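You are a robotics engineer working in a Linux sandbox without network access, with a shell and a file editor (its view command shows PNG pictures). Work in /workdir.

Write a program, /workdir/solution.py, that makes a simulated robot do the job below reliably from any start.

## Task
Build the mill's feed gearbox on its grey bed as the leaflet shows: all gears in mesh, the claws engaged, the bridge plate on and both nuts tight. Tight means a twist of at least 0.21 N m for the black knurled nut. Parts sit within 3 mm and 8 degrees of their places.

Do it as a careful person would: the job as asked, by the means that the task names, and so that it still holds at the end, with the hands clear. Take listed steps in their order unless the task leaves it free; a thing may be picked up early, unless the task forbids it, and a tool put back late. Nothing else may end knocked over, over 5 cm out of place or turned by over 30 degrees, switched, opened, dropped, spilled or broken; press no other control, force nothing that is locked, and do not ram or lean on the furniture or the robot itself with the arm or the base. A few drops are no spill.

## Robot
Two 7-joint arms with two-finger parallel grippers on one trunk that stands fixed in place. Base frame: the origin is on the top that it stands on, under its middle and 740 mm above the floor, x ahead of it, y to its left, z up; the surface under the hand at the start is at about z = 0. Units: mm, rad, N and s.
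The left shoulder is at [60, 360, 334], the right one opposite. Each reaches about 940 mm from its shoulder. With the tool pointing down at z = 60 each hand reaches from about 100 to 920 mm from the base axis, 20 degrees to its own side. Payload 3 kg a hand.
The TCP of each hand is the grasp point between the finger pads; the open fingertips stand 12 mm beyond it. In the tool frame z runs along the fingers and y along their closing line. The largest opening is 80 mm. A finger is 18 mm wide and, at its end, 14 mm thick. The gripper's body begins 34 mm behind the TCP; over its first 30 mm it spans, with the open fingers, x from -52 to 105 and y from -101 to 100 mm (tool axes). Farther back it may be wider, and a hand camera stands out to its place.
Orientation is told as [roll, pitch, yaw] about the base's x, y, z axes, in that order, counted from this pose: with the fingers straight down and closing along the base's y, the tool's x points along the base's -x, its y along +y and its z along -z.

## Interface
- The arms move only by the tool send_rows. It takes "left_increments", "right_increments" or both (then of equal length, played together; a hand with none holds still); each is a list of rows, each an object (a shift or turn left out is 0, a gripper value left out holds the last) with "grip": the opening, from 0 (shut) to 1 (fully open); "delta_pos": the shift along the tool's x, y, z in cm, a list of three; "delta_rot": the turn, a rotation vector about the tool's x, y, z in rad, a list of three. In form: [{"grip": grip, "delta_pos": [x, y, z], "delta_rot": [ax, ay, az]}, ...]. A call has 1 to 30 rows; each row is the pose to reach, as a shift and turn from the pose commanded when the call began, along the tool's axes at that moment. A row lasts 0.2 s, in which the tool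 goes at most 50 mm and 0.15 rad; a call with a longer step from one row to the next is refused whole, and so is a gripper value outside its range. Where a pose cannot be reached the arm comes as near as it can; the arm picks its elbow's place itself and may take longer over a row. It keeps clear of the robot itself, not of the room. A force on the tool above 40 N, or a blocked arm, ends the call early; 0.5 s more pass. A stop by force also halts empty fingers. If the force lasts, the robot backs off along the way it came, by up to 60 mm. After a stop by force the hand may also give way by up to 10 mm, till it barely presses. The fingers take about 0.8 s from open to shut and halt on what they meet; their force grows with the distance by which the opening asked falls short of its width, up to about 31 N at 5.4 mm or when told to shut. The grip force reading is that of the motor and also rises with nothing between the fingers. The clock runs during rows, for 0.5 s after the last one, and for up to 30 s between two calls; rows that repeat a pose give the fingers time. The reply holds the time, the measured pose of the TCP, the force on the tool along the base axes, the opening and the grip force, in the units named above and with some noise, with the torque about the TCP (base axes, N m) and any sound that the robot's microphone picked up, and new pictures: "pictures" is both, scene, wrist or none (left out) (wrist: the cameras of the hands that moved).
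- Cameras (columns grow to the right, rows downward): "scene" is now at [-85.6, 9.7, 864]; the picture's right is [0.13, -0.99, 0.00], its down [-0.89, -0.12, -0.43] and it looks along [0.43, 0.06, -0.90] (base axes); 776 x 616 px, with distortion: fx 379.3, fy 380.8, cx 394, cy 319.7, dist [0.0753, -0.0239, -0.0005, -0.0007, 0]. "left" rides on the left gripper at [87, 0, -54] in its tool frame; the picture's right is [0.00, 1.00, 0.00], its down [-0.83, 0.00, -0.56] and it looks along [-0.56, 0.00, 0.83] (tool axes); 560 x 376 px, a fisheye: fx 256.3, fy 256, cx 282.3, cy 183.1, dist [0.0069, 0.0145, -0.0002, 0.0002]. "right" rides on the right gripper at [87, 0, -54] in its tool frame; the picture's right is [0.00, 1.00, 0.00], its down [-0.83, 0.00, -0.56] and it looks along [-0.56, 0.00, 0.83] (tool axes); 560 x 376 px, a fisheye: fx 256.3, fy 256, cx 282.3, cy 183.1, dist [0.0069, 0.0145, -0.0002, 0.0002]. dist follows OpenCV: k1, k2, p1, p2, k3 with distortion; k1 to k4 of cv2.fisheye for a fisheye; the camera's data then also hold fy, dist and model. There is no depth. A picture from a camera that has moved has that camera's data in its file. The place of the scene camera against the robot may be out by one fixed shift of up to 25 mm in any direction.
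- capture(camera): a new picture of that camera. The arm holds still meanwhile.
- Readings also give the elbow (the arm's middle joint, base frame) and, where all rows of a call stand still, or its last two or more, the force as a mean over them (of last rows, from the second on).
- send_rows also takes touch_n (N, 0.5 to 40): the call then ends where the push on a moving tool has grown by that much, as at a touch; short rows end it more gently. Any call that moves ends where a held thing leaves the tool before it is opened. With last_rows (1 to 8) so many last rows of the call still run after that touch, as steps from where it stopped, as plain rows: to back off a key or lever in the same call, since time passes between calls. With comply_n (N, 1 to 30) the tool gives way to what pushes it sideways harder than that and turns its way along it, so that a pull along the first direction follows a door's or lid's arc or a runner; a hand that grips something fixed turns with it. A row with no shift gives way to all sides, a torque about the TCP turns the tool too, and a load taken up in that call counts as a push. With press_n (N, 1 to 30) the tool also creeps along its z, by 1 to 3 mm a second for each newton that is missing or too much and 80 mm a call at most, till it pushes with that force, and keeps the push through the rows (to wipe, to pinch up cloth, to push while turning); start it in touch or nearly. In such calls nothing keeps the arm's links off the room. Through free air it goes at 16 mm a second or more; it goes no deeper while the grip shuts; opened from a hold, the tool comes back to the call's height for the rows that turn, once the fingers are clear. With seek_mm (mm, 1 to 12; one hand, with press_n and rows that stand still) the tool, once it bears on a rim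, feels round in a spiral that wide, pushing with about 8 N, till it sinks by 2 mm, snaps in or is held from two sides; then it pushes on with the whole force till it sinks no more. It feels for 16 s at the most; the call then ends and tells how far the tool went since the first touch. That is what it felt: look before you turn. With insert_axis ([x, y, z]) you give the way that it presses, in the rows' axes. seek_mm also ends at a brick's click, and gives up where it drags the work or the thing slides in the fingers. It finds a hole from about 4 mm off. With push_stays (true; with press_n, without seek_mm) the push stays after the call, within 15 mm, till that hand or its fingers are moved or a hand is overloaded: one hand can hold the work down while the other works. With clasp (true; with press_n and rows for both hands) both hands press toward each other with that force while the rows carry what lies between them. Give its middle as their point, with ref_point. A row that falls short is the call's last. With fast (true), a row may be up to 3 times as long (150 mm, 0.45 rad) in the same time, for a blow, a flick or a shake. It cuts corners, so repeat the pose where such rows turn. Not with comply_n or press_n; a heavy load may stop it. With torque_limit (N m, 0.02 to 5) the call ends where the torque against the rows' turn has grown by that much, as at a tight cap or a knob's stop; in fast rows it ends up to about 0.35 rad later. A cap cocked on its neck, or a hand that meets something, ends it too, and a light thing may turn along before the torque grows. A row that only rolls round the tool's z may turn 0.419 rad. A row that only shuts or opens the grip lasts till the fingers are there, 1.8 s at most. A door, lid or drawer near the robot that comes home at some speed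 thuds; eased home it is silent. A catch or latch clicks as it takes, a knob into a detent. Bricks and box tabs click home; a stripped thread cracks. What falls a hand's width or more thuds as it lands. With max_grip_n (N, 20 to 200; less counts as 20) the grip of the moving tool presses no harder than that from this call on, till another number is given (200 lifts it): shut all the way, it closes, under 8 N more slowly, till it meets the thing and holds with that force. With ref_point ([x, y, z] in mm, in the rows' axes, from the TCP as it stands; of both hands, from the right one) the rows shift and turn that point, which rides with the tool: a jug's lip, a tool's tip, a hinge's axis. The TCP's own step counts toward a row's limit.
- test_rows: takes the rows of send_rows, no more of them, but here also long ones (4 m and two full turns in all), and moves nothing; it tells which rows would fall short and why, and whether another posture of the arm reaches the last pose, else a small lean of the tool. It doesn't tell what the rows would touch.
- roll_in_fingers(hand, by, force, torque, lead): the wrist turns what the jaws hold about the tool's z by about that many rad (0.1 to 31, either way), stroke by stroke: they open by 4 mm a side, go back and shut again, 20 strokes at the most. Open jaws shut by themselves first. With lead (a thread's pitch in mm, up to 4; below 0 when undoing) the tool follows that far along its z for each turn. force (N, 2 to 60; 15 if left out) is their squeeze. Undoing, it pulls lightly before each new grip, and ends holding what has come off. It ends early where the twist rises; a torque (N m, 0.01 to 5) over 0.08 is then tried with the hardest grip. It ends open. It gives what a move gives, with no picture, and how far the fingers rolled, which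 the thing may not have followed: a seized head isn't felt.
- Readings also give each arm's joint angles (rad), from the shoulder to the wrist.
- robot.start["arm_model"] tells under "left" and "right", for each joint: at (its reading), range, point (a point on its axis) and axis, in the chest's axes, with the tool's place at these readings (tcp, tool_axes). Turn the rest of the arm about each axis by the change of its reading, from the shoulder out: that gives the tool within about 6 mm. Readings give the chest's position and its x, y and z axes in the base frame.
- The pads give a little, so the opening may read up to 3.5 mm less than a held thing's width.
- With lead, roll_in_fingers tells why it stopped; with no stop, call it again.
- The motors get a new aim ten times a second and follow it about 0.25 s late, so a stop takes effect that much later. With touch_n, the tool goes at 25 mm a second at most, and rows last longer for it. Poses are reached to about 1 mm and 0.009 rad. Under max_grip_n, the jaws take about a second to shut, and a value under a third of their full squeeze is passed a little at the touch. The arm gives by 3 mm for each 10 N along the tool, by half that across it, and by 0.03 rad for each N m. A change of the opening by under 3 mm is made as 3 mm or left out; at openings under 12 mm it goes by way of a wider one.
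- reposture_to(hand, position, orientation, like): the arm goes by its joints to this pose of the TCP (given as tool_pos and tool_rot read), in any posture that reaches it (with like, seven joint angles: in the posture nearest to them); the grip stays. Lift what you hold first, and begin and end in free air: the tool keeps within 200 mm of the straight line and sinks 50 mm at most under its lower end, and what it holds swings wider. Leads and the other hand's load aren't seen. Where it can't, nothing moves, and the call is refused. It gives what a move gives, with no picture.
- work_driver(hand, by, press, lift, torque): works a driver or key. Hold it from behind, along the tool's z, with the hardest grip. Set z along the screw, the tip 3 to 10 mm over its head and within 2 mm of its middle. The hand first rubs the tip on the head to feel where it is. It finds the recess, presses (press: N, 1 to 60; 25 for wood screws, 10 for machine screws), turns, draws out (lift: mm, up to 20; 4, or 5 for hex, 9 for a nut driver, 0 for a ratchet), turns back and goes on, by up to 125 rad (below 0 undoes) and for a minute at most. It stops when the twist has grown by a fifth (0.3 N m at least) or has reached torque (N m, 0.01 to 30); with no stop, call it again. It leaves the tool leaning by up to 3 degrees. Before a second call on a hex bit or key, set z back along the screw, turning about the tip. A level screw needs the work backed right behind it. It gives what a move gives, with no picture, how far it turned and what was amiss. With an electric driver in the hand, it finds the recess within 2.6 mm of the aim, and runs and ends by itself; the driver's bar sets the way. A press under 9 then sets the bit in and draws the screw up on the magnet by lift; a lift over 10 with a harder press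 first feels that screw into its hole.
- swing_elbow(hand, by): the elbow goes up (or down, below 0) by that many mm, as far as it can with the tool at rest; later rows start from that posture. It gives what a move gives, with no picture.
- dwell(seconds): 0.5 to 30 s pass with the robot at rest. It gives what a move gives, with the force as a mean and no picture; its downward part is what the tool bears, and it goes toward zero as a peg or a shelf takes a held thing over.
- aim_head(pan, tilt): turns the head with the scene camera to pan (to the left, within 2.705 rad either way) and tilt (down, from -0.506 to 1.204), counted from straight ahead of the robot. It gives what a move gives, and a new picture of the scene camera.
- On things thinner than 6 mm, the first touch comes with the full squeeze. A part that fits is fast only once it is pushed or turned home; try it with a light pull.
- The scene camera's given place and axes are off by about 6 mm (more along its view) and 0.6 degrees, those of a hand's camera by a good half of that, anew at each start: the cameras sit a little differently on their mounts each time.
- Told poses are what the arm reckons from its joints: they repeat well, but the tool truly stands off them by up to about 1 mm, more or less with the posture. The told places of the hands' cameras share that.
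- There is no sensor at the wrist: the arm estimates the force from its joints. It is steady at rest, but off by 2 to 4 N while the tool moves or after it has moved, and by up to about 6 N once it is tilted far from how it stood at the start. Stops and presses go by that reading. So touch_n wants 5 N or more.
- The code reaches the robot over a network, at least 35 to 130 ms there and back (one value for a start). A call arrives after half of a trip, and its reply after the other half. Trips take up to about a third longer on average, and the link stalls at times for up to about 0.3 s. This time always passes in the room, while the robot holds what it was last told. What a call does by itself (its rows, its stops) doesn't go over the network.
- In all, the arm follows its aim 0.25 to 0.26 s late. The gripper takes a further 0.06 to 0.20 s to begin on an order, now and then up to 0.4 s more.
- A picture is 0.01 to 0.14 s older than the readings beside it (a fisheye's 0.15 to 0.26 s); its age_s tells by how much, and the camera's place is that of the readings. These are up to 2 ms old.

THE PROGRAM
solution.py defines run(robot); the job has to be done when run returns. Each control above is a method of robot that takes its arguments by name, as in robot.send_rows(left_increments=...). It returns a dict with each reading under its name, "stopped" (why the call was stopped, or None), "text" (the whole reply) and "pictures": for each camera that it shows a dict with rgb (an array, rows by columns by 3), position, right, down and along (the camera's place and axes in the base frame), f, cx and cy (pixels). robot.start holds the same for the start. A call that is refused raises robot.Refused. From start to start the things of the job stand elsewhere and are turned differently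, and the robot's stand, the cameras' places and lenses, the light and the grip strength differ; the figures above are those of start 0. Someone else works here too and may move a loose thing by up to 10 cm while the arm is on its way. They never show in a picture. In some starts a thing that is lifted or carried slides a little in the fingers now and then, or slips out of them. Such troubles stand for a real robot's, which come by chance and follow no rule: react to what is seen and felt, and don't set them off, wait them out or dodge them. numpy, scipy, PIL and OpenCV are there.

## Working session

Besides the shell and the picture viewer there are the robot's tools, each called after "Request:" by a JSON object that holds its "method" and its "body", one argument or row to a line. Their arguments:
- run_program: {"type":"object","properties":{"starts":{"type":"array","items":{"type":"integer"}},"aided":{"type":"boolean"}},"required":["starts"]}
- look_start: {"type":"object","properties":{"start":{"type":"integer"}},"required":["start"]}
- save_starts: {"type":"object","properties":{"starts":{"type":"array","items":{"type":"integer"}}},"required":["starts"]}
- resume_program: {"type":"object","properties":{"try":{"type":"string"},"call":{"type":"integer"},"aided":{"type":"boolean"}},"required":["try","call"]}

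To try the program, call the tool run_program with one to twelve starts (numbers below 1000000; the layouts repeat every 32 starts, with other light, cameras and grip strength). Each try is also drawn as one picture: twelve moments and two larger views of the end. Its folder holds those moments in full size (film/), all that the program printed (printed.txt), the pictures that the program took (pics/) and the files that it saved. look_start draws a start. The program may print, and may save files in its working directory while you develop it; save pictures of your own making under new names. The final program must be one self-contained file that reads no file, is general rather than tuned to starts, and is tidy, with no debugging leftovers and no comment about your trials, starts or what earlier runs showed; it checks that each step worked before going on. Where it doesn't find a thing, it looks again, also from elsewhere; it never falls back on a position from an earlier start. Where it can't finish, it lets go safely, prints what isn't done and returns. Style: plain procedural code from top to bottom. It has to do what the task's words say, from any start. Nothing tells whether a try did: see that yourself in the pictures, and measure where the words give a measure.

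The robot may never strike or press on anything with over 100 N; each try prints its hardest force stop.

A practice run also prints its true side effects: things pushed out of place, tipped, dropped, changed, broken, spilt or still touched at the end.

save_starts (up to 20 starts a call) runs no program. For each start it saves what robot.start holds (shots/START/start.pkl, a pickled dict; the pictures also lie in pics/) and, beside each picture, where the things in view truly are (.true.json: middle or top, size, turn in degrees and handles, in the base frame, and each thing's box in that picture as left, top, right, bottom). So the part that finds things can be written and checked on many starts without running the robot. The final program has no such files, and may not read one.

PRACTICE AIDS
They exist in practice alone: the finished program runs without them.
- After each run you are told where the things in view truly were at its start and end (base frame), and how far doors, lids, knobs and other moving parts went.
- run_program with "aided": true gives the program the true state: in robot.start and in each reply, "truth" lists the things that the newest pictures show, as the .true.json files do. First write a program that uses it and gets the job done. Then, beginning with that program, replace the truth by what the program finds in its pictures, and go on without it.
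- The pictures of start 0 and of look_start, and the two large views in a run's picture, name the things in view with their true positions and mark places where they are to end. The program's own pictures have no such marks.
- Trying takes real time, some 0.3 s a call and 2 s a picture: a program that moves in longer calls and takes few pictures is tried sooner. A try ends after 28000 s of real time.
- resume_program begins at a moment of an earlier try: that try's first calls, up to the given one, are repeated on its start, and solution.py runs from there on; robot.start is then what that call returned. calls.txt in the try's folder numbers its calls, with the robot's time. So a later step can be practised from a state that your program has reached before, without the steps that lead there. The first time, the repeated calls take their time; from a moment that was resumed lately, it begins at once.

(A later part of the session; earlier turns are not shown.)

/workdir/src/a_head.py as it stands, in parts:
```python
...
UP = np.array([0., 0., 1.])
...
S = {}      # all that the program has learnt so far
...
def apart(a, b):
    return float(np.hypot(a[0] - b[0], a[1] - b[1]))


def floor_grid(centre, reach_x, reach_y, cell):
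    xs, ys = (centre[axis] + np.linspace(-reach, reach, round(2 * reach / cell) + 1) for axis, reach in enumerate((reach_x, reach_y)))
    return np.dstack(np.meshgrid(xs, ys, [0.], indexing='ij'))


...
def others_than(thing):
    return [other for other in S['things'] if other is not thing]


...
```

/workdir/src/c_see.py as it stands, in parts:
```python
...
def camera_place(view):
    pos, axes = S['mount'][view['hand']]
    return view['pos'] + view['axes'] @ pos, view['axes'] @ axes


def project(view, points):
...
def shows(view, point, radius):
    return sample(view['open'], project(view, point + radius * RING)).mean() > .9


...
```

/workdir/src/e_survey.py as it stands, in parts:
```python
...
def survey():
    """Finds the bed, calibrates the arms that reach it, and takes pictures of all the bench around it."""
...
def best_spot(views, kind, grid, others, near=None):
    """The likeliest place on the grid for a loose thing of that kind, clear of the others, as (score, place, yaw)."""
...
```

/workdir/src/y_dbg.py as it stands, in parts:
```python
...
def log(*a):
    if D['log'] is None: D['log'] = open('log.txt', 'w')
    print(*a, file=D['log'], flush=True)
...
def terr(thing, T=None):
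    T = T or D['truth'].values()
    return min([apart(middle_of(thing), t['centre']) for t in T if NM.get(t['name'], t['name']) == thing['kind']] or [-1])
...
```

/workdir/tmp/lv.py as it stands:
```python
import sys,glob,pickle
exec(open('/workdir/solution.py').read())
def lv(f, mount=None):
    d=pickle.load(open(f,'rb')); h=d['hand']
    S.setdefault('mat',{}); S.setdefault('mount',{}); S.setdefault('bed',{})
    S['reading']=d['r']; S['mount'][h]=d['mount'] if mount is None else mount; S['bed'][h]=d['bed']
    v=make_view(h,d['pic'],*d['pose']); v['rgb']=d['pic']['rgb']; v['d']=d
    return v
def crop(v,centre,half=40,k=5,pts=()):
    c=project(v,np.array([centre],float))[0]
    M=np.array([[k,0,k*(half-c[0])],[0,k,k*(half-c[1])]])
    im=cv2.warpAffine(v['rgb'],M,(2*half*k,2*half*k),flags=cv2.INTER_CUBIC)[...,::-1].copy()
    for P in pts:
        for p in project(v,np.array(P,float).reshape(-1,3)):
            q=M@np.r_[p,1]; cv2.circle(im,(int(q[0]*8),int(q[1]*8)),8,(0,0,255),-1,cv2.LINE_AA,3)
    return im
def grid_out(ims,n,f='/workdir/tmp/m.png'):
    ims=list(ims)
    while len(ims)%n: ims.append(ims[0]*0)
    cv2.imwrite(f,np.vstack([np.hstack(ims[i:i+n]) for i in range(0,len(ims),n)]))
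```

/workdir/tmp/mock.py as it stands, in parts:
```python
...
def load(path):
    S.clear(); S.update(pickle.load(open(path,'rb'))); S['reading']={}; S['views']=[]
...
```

```bash
cd /workdir && cat > tmp/st2.py <<'E'
import glob,re,collections,sys,numpy as np
R=collections.defaultdict(list)
for f in sorted(glob.glob('runs/%s*/log.txt'%(sys.argv[1] if len(sys.argv)>1 else '04[0-9]'))):
    cur=None
    for l in open(f):
        m=re.match(r"\('(.*?)', (\S+), (\S+)\) (\w+) \((?:np.float64\()?([-\d.]+)",l)
        if m: cur=[m[1],float(m[3]),f[5:-8].replace('_start','/'),float(m[5]),[]]; continue
        if cur is None: continue
        m=re.match(r'   (down|SEEK) \[(.*?)\](.*)',l)
        if m:
            p=np.array(m[2].split(),float); cur[4].append(('S' if 'sank' in m[3] else 'N' if m[1]=='SEEK' else '')+'%.1f'%(p[2]-cur[1]))
        if l.startswith('   put down'): cur=None
        elif l.startswith('SAVE step') or 'DROPPED' in l: R[cur[0]].append(cur); cur=None
for k,v in R.items():
    if k=='nut': continue
    print(k,len(v),'clean',sum(len(c[4])==1 for c in v))
    for c in v:
        if len(c[4])>1: print('   ',c[2],'t%.2f'%c[3],' '.join(c[4]))
E
python3 tmp/st2.py
```

```text
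axle 110 clean 102
    040/101 t0.00 25.0 S14.8 14.7 S-0.2 0.0
    040/108 t0.20 11.9 N-3.4 -3.2
bush 102 clean 98
    040/104 t0.00 2.0 N0.9 0.9
    042/116 t0.00 2.9 N1.3 1.3
black gear 32 clean 32
steel gear 31 clean 12
    040/100 t0.20 8.8 S0.5 0.2
    040/104 t0.00 8.2 S0.9 0.7
    040/105 t0.00 8.4 S-0.1 0.0
    040/106 t0.00 7.4 S0.3 0.4
    040/107 t0.00 9.3 S0.0 -0.1
    040/108 t0.00 8.1 S-0.2 -0.1
    040/112 t0.00 8.9 S0.1 -0.4
    040/96 t0.00 7.2 S0.8 0.5
    040/99 t0.00 7.9 S0.0 -0.3
    042/115 t0.00 7.0 S-0.3 -0.3
    042/119 t0.00 7.0 S0.4 0.5
    042/120 t0.00 8.5 S0.1 0.0
    042/122 t0.00 10.8 10.6 S4.5 1.3
    042/123 t0.00 7.6 S-0.2 0.0
    042/140 t0.00 8.6 S0.0 -0.1
    044/101 t0.00 9.6 S0.1 0.0
    044/116 t0.00 10.2 S0.4 0.7
    044/126 t0.00 9.3 S0.3 0.3
    044/140 t0.00 8.4 S-0.3 -0.5
spacer 28 clean 28
brass gear 27 clean 8
    040/100 t0.00 28.5 S9.5 9.3 N10.2 10.0 9.6 12.4 S8.4 4.5 5.4 5.2 5.1 4.8 N3.9 4.0
    040/104 t0.00 6.6 N7.5 7.6 6.9 9.1 N-0.2 0.0
    040/105 t0.00 4.9 -0.2
    040/106 t0.00 18.2 S0.5 0.0
    040/112 t0.00 24.2 S11.3 7.4 S-0.7 -0.8
    040/113 t0.20 5.1 5.1 4.8 5.0 5.0 0.0
    040/96 t0.00 4.7 0.0
    042/115 t0.00 5.1 -0.2
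    042/118 t0.00 5.0 4.8 -0.1
    042/121 t0.00 5.0 5.0 -0.1
    042/122 t0.00 5.1 0.0
    042/123 t0.00 17.3 S4.5 4.4 4.4 -0.7
    044/104 t0.00 5.1 5.2 0.2
    044/111 t-0.35 8.4 N3.8 4.0 4.1 7.0 6.8 6.8 7.6
    044/116 t0.00 3.9 3.9 4.1 4.0 3.9 4.0 N2.4 2.2
    044/117 t0.20 5.1 5.1 0.3
    044/125 t0.00 4.8 4.7 -0.2
    044/127 t0.00 5.0 5.3 -0.2
    044/132 t0.00 6.6 N2.2 2.2 N2.3 1.9
cream gear 27 clean 16
    040/105 t0.00 7.7 S-0.6 -0.6
    040/112 t0.00 8.9 S0.0 0.0
    040/99 t0.00 3.8 N2.7 2.5 2.3 3.2 2.8 3.3 2.8 2.9 3.1
    042/118 t0.00 7.9 S-0.5 -0.6
    042/122 t0.00 7.9 S-0.2 -0.2
    042/123 t0.00 6.6 S-2.9 -1.8
    044/104 t0.00 8.6 S0.3 0.0
    044/114 t0.00 6.9 S1.3 1.3
    044/116 t0.00 9.5 S3.8 3.8 S4.1 3.9 3.8 4.2 4.3 4.2 3.8 4.1 4.0
    044/117 t0.20 8.2 S-0.5 -0.5
    044/125 t0.35 7.9 S-0.7 -0.8
pillar 55 clean 50
    040/100 t0.00 7.8 N5.8 6.7
    040/96 t0.00 20.9 N-0.3 -0.1
    044/101 t0.00 2.8 S2.6 2.8
    044/117 t0.35 39.2 N31.1 30.0 N29.9 24.7 N13.9 14.1 N14.2 11.5 N8.6 7.3
plate 27 clean 23
    044/111 t0.00 2.7 S2.5 2.6 2.6 2.7 3.0 2.7
    044/114 t0.00 11.8 S7.8 8.2 N7.3 7.8 10.3 11.7 12.1 12.2 S-1.0 -1.1
    044/132 t0.00 2.8 S2.8 2.3 2.7 2.7 2.7 2.2
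```

```bash
cd /workdir && grep -h -A1 "   gone" runs/04*/log.txt | grep -v '^--' | python3 -c "
import sys,re
L=sys.stdin.read().splitlines()
for i,l in enumerate(L):
    m=re.match(r'   gone (.*?) \[.*?\] (\S+) -> (\S+) \[.*err (\S+)',l)
    if m and (float(m[3])>.2 or float(m[4])>10): print(m[1],m[2],m[3],'off',m[4],L[i+1].strip() if i+1<len(L) and 'MOVED' in L[i+1] else '')
" | sort | head -60; ls runs/044_start124 | grep close; cat > tmp/v1.py <<'E'
exec(open('/workdir/tmp/lv.py').read())
ims=[]
for f in sorted(glob.glob('/workdir/runs/044_start124/v*close_axle.pkl')):
    v=lv(f); S['things']=v['d']['things']
    line=np.array([np.sin(.46)*np.cos(1.06),np.sin(.46)*np.sin(1.06),np.cos(.46)])
    ims.append(crop(v,(175,85,20),half=120,k=2,pts=[np.array([196.68,66.45,24.99])+np.arange(-38,39,8)[:,None]*line]))
grid_out(ims,2)
E
python3 tmp/v1.py
```

```text
brass gear 0.14 0.37 off 10.0 MOVED brass gear err 9.5
brass gear 0.18 0.28 off 1.5 
bush -0.00 0.59 off 66.6 MOVED bush err 2.1
bush -0.00 0.59 off 70.8 MOVED bush err 3.3
bush 0.00 0.28 off 1.7 MOVED bush err 43.7
bush 0.00 0.40 off 71.2 MOVED bush err 29.3
bush 0.01 0.66 off 43.7 MOVED bush err 1.7
bush 0.15 0.60 off 29.3 MOVED bush err 2.1
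bush 0.16 0.39 off 0.5 MOVED bush err 66.6
bush 0.22 0.48 off 0.6 MOVED bush err 70.8
nut 0.21 0.21 off 0.5 
pillar 0.08 0.24 off 2.0 
pillar 0.24 0.24 off 1.7 
plate 0.18 0.83 off 36.6 MOVED plate err 1.5
steel gear 0.18 0.22 off 0.9 
v040_close_axle.pkl
v041_close_axle.pkl
v044_close_axle.pkl
v045_close_axle.pkl
```

View /workdir/tmp/m.png

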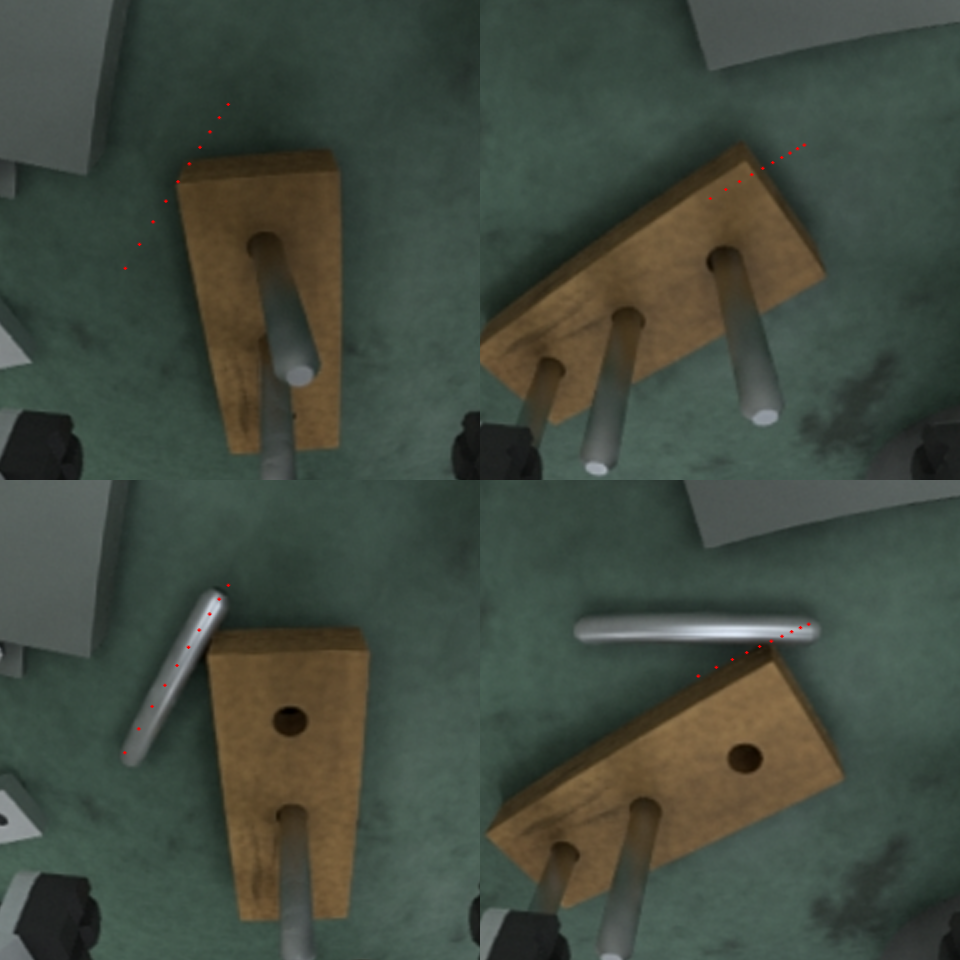

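```bash
cd /workdir && cat > tmp/fm.py <<'E'
exec(open('/workdir/tmp/lv.py').read())
import re,os
rows=[]
for d in sorted(glob.glob('/workdir/runs/04[0-9]_start*')):
    if not os.path.exists(d+'/log.txt') or '   gone' not in open(d+'/log.txt').read(): continue
    S.update(pickle.load(open(d+'/survey.state','rb')))
    for f in sorted(glob.glob(d+'/v*_high_*.pkl')):
        v=lv(f); S['things']=v['d']['things']; T=v['d']['truth']; eye=camera_place(v)[0]
        for th in S['things']:
            if not th['loose'] or th['lean'] or th['place'][2]>0 or apart(th['place'],v['pos'])>260 or not shows(v,th['place']+20*UP,15.): continue
            others,grid=[o for o in others_than(th) if o['kind']!='axle'],floor_grid(th['place'],130,130,2.)
            here=best_spot([v],th['kind'],grid,others,th['place'])
            rows.append((th['kind'],apart(th['place'],eye),here[0],terr(th,T)))
            if here[0]<.25:
                sc,pl,_=best_spot([v],th['kind'],grid,others)
                print(f[14:],th['kind'],'dist %.0f here %.2f off %.1f'%rows[-1][1:],'px',project(v,th['place']+40*UP).round(),'-> %.2f dist %.0f err %.1f'%(sc,apart(pl,eye),terr(dict(th,place=pl),T)),flush=True)
pickle.dump(rows,open('/workdir/tmp/fm.pkl','wb'))
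E
timeout 550 python3 tmp/fm.py
```

```text
040_start107/v046_high_steel.pkl pillar dist 209 here 0.10 off 1.1 px [340. 247.] -> 0.18 dist 187 err 21.7
040_start108/v030_high_axle.pkl bush dist 120 here 0.00 off 71.2 px [370.  12.] -> 0.40 dist 109 err 29.3
040_start108/v034_high_axle.pkl bush dist 96 here 0.15 off 29.3 px [404.  72.] -> 0.60 dist 117 err 2.1
040_start112/v059_high_brass.pkl pillar dist 219 here 0.09 off 0.2 px [389. 236.] -> 0.20 dist 193 err 26.3
040_start99/v044_high_steel.pkl nut dist 293 here 0.21 off 0.5 px [105. 244.] -> 0.21 dist 297 err 4.3
042_start115/v036_high_axle.pkl bush dist 199 here 0.00 off 1.7 px [339. 237.] -> 0.28 dist 157 err 43.7
042_start115/v040_high_axle.pkl bush dist 128 here 0.01 off 43.7 px [260. 187.] -> 0.66 dist 159 err 1.7
042_start118/v030_high_plate.pkl bush dist 324 here 0.16 off 0.5 px [298. 303.] -> 0.39 dist 258 err 66.6
042_start118/v038_high_bush.pkl bush dist 155 here -0.00 off 66.6 px [84. 58.] -> 0.59 dist 181 err 2.1
042_start118/v048_high_space.pkl brass gear dist 235 here 0.18 off 1.5 px [ 44. 116.] -> 0.28 dist 221 err 13.2
042_start121/v050_high_steel.pkl pillar dist 285 here 0.24 off 1.7 px [ 56. 173.] -> 0.24 dist 285 err 1.7
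042_start122/v042_high_axle.pkl plate dist 262 here 0.18 off 36.6 px [510. 166.] -> 0.83 dist 243 err 1.5
042_start123/v047_high_black.pkl brass gear dist 293 here 0.14 off 10.0 px [436. 286.] -> 0.37 dist 279 err 9.5
044_start104/v036_high_bush.pkl pillar dist 195 here 0.08 off 2.0 px [238. 244.] -> 0.24 dist 170 err 26.4
044_start124/v036_high_plate.pkl bush dist 332 here 0.22 off 0.6 px [307. 305.] -> 0.48 dist 262 err 70.8
044_start124/v038_high_axle.pkl steel gear dist 279 here 0.18 off 0.9 px [104. 229.] -> 0.22 dist 185 err 94.1
044_start124/v038_high_axle.pkl bush dist 148 here -0.00 off 70.8 px [95. 71.] -> 0.59 dist 190 err 3.3
044_start124/v042_high_axle.pkl steel gear dist 287 here 0.17 off 0.9 px [100. 228.] -> 0.20 dist 192 err 94.1
044_start127/v044_high_bush.pkl nut dist 236 here 0.17 off 1.1 px [ 39. 106.] -> 0.17 dist 235 err 4.6
```

```bash
cd /workdir && wc -l src/*.py && cat src/a_head.py && cat build.py && cat tmp/ed.py
```

```text
   252 src/a_head.py
   156 src/b_arm.py
   117 src/c_see.py
    88 src/d_fit.py
   155 src/e_survey.py
   142 src/f_plan.py
   276 src/f_refind.py
   583 src/g_steps.py
    79 src/x_kin.py
    60 src/x_vis.py
    41 src/y_dbg.py
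    21 src/z_drop.py
     5 src/z_peek.py
     9 src/z_survey.py
    40 src/z_t1.py
     7 src/z_t2.py
    19 src/z_t3.py
    37 src/z_t4.py
    40 src/z_t5.py
    26 src/z_t6.py
  2153 total
"""Builds the mill's feed gearbox on its bed. Lengths are in mm, angles in rad, forces in N."""
import cv2
import numpy as np
from scipy.optimize import least_squares
from scipy.spatial import KDTree
from scipy.spatial.transform import Rotation
import pickle, time  #DBG

UP = np.array([0., 0., 1.])
LEVEL = np.eye(3)[:2]
RING = np.array([(np.cos(angle), np.sin(angle), 0.) for angle in np.arange(36) * np.pi / 18])
ALL_YAWS = np.arange(24) * np.pi / 12

# The robot.
HANDS = ('right', 'left')
OTHER = {'right': 'left', 'left': 'right'}
SIDE = {'right': 1, 'left': -1}
DOWNWARD = np.diag([-1., 1., -1.])      # the tool's axes at roll = pitch = yaw = 0
UPPER_ARM, ELBOW_CRANK, FOREARM, WRIST_CRANK, HAND_LENGTH = 316., 82.5, 384., 88., 206.7
MOUNT = np.array([87., 0., -54.]), np.array([[0., -.827, -.5622], [1., 0., 0.], [0., -.5622, .827]])
BRACKET = (80., 36.)                            # how far the mast's bracket hides the bench, ahead and sideways
TRAVEL_HEIGHT, APPROACH_HEIGHT = 195., 165.     # of the TCP, for moves by the joints and for straight ones
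TILTS = (0., .2, .35, -.35, .55, .7, .85, .95, 1.1)     # of the hand, where it cannot come straight down
DIPS = (-.42, -.55)                             # tilts in which it takes a lying part to stand it up
FINGER_ROOM, NARROW_ROOM = 14., 2.              # how much wider than a part the fingers come down
RELEASE_ROOM = 9.                               # and go up
MOST_SLIDE = 8.                                 # by which a part may have slid down in the fingers
DETOUR_COST = 20.                               # of putting a part down and taking it again
NUT_GRIP = 30.                                  # which limits the twist on a nut

# Where a hand looks over the bench from: angle toward the other arm, distance from its shoulder, height and tilt.
NEAR_SPOTS = [(inward, 400., 300., .45) for inward in (-.35, .15, .65, 1.15)]
FAR_SPOTS = [(inward, 540., 290., .25) for inward in (1.1, .6, .1, -.5)] + [(inward, 400., 300., .45) for inward in (-.9, -1.45)]

# The bed. Places on it are counted along its length from the middle axle, positive toward the nearer stud.
BED_MIDDLE, BED_TOP, HOLE_RADIUS = -7.5, 20., 5.2
AXLE_PLACES, AXLE_TOP = (52.5, 0., -52.5), 81.
STUD_PLACES, STUD_TOP, THREAD_PITCH = (100., -115.), 86., 1.25
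STAND_PLACES, STAND_FLOOR = (-40., 0., 40.), 6.
KIT_REACH = 440.        # the kit lies within this distance to either side of its bed
WALL_DISTANCE = 470.    # behind the bed

# Colours as middle and spread of (log brightness, log red/green, log blue/green) against the mat.
COLOURS = {
    'mat': ((0., 0., 0.), (2., .07, .06)),
    'grey': ((.25, .17, .11), (.3, .06, .06)),
    'bright': ((.85, .19, .15), (.33, .06, .06)),
    'black': ((-.2, .17, .18), (.35, .07, .07)),
    'cream': ((.75, .25, 0.), (.35, .06, .07)),
    'brass': ((.3, .38, -.85), (.6, .14, .3)),
    'copper': ((-.1, .56, -.3), (.6, .17, .2)),
    'wood': ((.1, .46, -.28), (.35, .08, .1)),
    'blue': ((0., .03, .33), (.6, .1, .11)),
}

# The things as they stand upright, with heights from their foot.
#   size: length, width and height of a flat thing      body: (radius, bottom, top) of a round thing's cylinders
#   rims: (radius, height) of its sharp edges           teeth: their number and outer radius
#   face: (inner radius, outer radius, height) of the coloured face by which it is known
#   grips: (width between the fingers, height of the TCP, steepest tilt of the hand)
#   lying: height of the foot and slope of the axis when it lies on its side
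THINGS = {
    'bed': dict(size=(265., 84., BED_TOP), colour='grey'),
    'lugs': dict(size=(310., 26., 10.), colour='grey'),
    'stand': dict(size=(128., 48., 20.), colour='wood'),
    'plate': dict(size=(244., 30., 10.), colour='bright', grips=[(30., 13.5, .35)]),
    'stud': dict(body=[(4., 0., 66.)], rims=[(3., 66.)]),
    'axle': dict(body=[(5., 0., 76.)], rims=[(2.9, 0.), (2.9, 76.)], colour='bright', face=(0., 3., 76.),
                 grips=[(10., 63., 1.1)], lying=(5., 0.), reversible=True),
    'bush': dict(body=[(12.4, 0., 4.), (7.9, 4., 47.)], colour='copper', face=(4.5, 8., 47.),
                 rims=[(5., 0.), (12.4, 0.), (12.4, 4.), (7.9, 46.8), (5., 46.8)],
                 grips=[(16., 42., 1.1)], lying=(12.7, -.104)),
    'black gear': dict(body=[(14.5, 0., 12.), (12.2, 12., 42.)], teeth=(14, 20.), colour='black', face=(8.5, 12.2, 42.),
                       rims=[(8.2, 0.), (14.5, 0.), (14.5, 11.2), (12.2, 41.3), (8.2, 41.3)],
                       grips=[(24., 39., 1.1)], lying=(22., -.24)),
    'steel gear': dict(body=[(31.7, 0., 12.), (13.6, 12., 18.)], teeth=(28, 37.5), colour='bright', face=(14., 32., 12.), height=23.,
                       rims=[(8.1, 0.), (31.7, 0.), (31.7, 11.), (13.6, 17.2), (8.1, 17.2)],
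                       grips=[(27., 24.7, .35), (74., 13.5, .85)], lying=(37., 0.)),
    'spacer': dict(body=[(12.3, 0., 23.)], colour='bright', face=(8.5, 12.3, 22.5),
                   rims=[(8.1, 0.), (12.3, 0.), (12.3, 22.1), (8.1, 22.1)],
                   grips=[(24., 26., 1.)], lying=(12., 0.), reversible=True),
    'brass gear': dict(body=[(17., 5., 17.), (12., 17., 24.)], teeth=(16, 22.5), colour='brass',
                       face=(9., 18., 20.), rims=[(8.1, 5.5), (17., 5.5), (17., 16.3), (12., 23.3), (8.1, 23.3)],
                       grips=[(44., 19., 1.), (24., 30., .35)], lying=(22., 0.)),
    'cream gear': dict(body=[(29.3, 0., 12.), (13.6, 12., 19.)], teeth=(26, 35.), colour='cream', face=(9., 30., 12.),
                       rims=[(8.1, 0.), (29.3, 0.), (29.3, 11.), (13.6, 18.), (8.1, 18.)],
                       grips=[(69., 13.5, .85), (27., 25., .35)], lying=(34.5, 0.)),
    'pillar': dict(body=[(10.2, 0., 48.)], colour='blue', face=(4., 10.3, 47.5),
                   rims=[(4., 0.), (10.2, 0.), (10.2, 47.2), (4., 47.2)],
                   grips=[(20., 42., 1.1)], lying=(10., 0.), reversible=True),
    'nut': dict(body=[(8.7, 0., 5.), (14.8, 5., 17.)], colour='black', face=(5., 14.4, 17.),
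                rims=[(4.4, .3), (8.7, .3), (8.7, 5.), (14.8, 5.5), (14.8, 16.2), (4.4, 16.2)],
                grips=[(29., 17., 1.)], lying=(14.6, 0.)),
}

# The leaflet's steps as (part, place on the bed, height of the part's foot when it is home).
STEPS = ([('axle', along, 5.) for along in AXLE_PLACES] + [('bush', along, 20.) for along in AXLE_PLACES] +
         [('black gear', 52.5, 24.), ('steel gear', 0., 24.), ('spacer', -52.5, 24.), ('brass gear', 0., 42.),
          ('cream gear', -52.5, 47.)] + [('pillar', along, 20.) for along in STUD_PLACES] +
         [('plate', BED_MIDDLE, 68.)] + [('nut', along, 78.) for along in STUD_PLACES])

# Parts that may have to be turned to go home: how high they stand when teeth or claws meet end on, and the turns to try.
TURNS = {'steel gear': (12., (.11, .055, -.055, .028, -.083, .083, -.028)),
         'cream gear': (12., (.12, .06, -.06, .03, -.09, .09, -.03)),
         'brass gear': (5., (.7, -.7, .35, -.35, 1.05, -1.05)),
         'plate': (0., (.012, -.012, .024, -.024))}

# How high these parts may perch on their pins and still look as if they were home.
PERCHES = {'brass gear': 5., 'nut': 7.}

S = {}      # all that the program has learnt so far


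class Stuck(Exception):
    """A step cannot be finished."""


class Dropped(Exception):
    """The part has left the fingers."""


# ---------------------------------------------------------------- geometry

def turn(axis, angle):
    x, y, z = axis
    k = np.array([[0., -z, y], [z, 0., -x], [-y, x, 0.]])
    return np.eye(3) + np.sin(angle) * k + (1 - np.cos(angle)) * k @ k


def turn_vector(matrix):
    return cv2.Rodrigues(matrix)[0].ravel()


def dot(a, b):
    return np.sum(a * b, -1, keepdims=True)


def unit(vector):
    return vector / np.sqrt(dot(vector, vector))


def wrap(angle, period=2 * np.pi):
    return (angle + period / 2) % period - period / 2


def heading(angle):
    return np.stack([np.cos(angle), np.sin(angle), np.zeros_like(angle)], -1)


def bearing(vector):
    return float(np.arctan2(vector[1], vector[0]))


def at_height(point, z):
    return np.array([point[0], point[1], z], float)


def apart(a, b):
    return float(np.hypot(a[0] - b[0], a[1] - b[1]))


def floor_grid(centre, reach_x, reach_y, cell):
    xs, ys = (centre[axis] + np.linspace(-reach, reach, round(2 * reach / cell) + 1) for axis, reach in enumerate((reach_x, reach_y)))
    return np.dstack(np.meshgrid(xs, ys, [0.], indexing='ij'))


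def yaw_of(axes):
    return bearing(axes[:, 1]) - np.pi / 2


def tool_axes(yaw, tilt=0.):
    """Fingers down; a tilt about the closing line lifts the camera's side of the hand."""
    return turn(UP, yaw) @ turn((0., 1., 0.), tilt) @ DOWNWARD


# ---------------------------------------------------------------- things
# A thing has a kind, the place of its foot, a yaw, and a lean by which its top is tipped toward that yaw.

def add_thing(kind, place, yaw=0., loose=True):
    S['things'].append(dict(kind=kind, place=place, yaw=yaw, lean=0., loose=loose, failed=set()))
    return S['things'][-1]


def is_flat(kind):
    return 'size' in THINGS[kind]


def height_of(kind):
    return THINGS[kind]['size'][2] if is_flat(kind) else THINGS[kind].get('height', THINGS[kind]['body'][-1][2])


def axes_of(thing):
    return turn(UP, thing['yaw']) @ turn((0., 1., 0.), thing['lean'])


def middle_of(thing):
    return thing['place'] + axes_of(thing)[:, 2] * height_of(thing['kind']) / 2


def shell(kind):
    """The cylinders of a round thing, teeth included."""
    body = THINGS[kind]['body']
    widest = max(body)[0]
    return [(THINGS[kind].get('teeth', (0, widest))[1] if radius == widest else radius, bottom, top) for radius, bottom, top in body]


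def column(radius, bottom, top):
    rings = [(r, top) for r in np.arange(radius, 0, -8.)] + [(radius, z) for z in np.arange(bottom, top - 3, 10.)]
    return np.vstack([r * RING[::1 if r > 14 else 3] + z * UP for r, z in rings])


def cloud(thing):
    """Points on the outside of a thing."""
    if is_flat(thing['kind']):
        length, width, top = THINGS[thing['kind']]['size']
        face = floor_grid((0, 0), length / 2, width / 2, 4.)
        edge = np.vstack([face[0], face[-1], face[:, 0], face[:, -1]])
        points = np.vstack([face.reshape(-1, 3) + top * UP] + [edge + z * UP for z in np.arange(0., top, 5.)])
    else:
        points = np.vstack([column(*piece) for piece in shell(thing['kind'])])
    return thing['place'] + points @ axes_of(thing).T


def top_of(thing):
    return cloud(thing)[:, 2].max()


def footprint(thing, points, margin):
    """Which of these points lie within the margin of a thing, seen from above."""
    kind = thing['kind']
    local = np.abs((points - middle_of(thing)) @ turn(UP, thing['yaw']))[..., :2]
    if is_flat(kind):
        return (local - np.array(THINGS[kind]['size'][:2]) / 2).max(-1) < margin
    if is_lying(thing):
        return (local - (height_of(kind) / 2, max(shell(kind))[0])).max(-1) < margin
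    return np.linalg.norm(local, axis=-1) < max(shell(kind))[0] + margin


def is_lying(thing):
    return 0 < thing['lean'] < np.pi


def others_than(thing):
    return [other for other in S['things'] if other is not thing]


def on_bed(hand, along, z=0.):
    """A point over the bed's middle line, as that arm reckons it."""
    x, y, yaw = S['bed'][hand]
    return np.array([x, y, z]) + along * heading(yaw)


import sys,glob,re
mode=sys.argv[1]
s=''.join(open(f).read() for f in sorted(glob.glob('/workdir/src/[a-h]_*.py')))
if mode=='final':
    s=''.join(l for l in s.splitlines(True) if '#DBG' not in l).rstrip()+'\n'
else:
    s=s.rstrip()+'\n\n\n'+open('/workdir/src/y_dbg.py').read()
    if mode!='dbg': s+=open(f'/workdir/src/z_{mode}.py').read()
open('/workdir/solution.py','w').write(s)
compile(s,'solution.py','exec'); print(len(s.splitlines()),'lines')
import dis,builtins,types
ns={}; code=compile(s,'solution.py','exec'); exec(code,ns)
used=set()
def walk(c):
    for i in dis.get_instructions(c):
        if i.opname in('LOAD_GLOBAL','LOAD_NAME'):
            used.add(i.argval)
            if i.argval not in ns and not hasattr(builtins,i.argval): print('UNDEFINED',i.argval,'in',c.co_name)
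    for k in c.co_consts:
        if isinstance(k,types.CodeType): walk(k)
walk(code)
if mode=='final': print('unused:',[n for n in ns if n not in used and not n.startswith('__') and n!='run'])
def edit(f,*pairs):
    f='/workdir/src/'+f; s=open(f).read()
    for x,y in pairs:
        assert s.count(x)==1,(x,s.count(x)); s=s.replace(x,y)
    open(f,'w').write(s)
def between(f,a,b,new):
    f='/workdir/src/'+f; s=open(f).read()
    i=s.index(a); j=s.index(b,i+1) if b else len(s)
    open(f,'w').write(s[:i]+new+s[j:])
```

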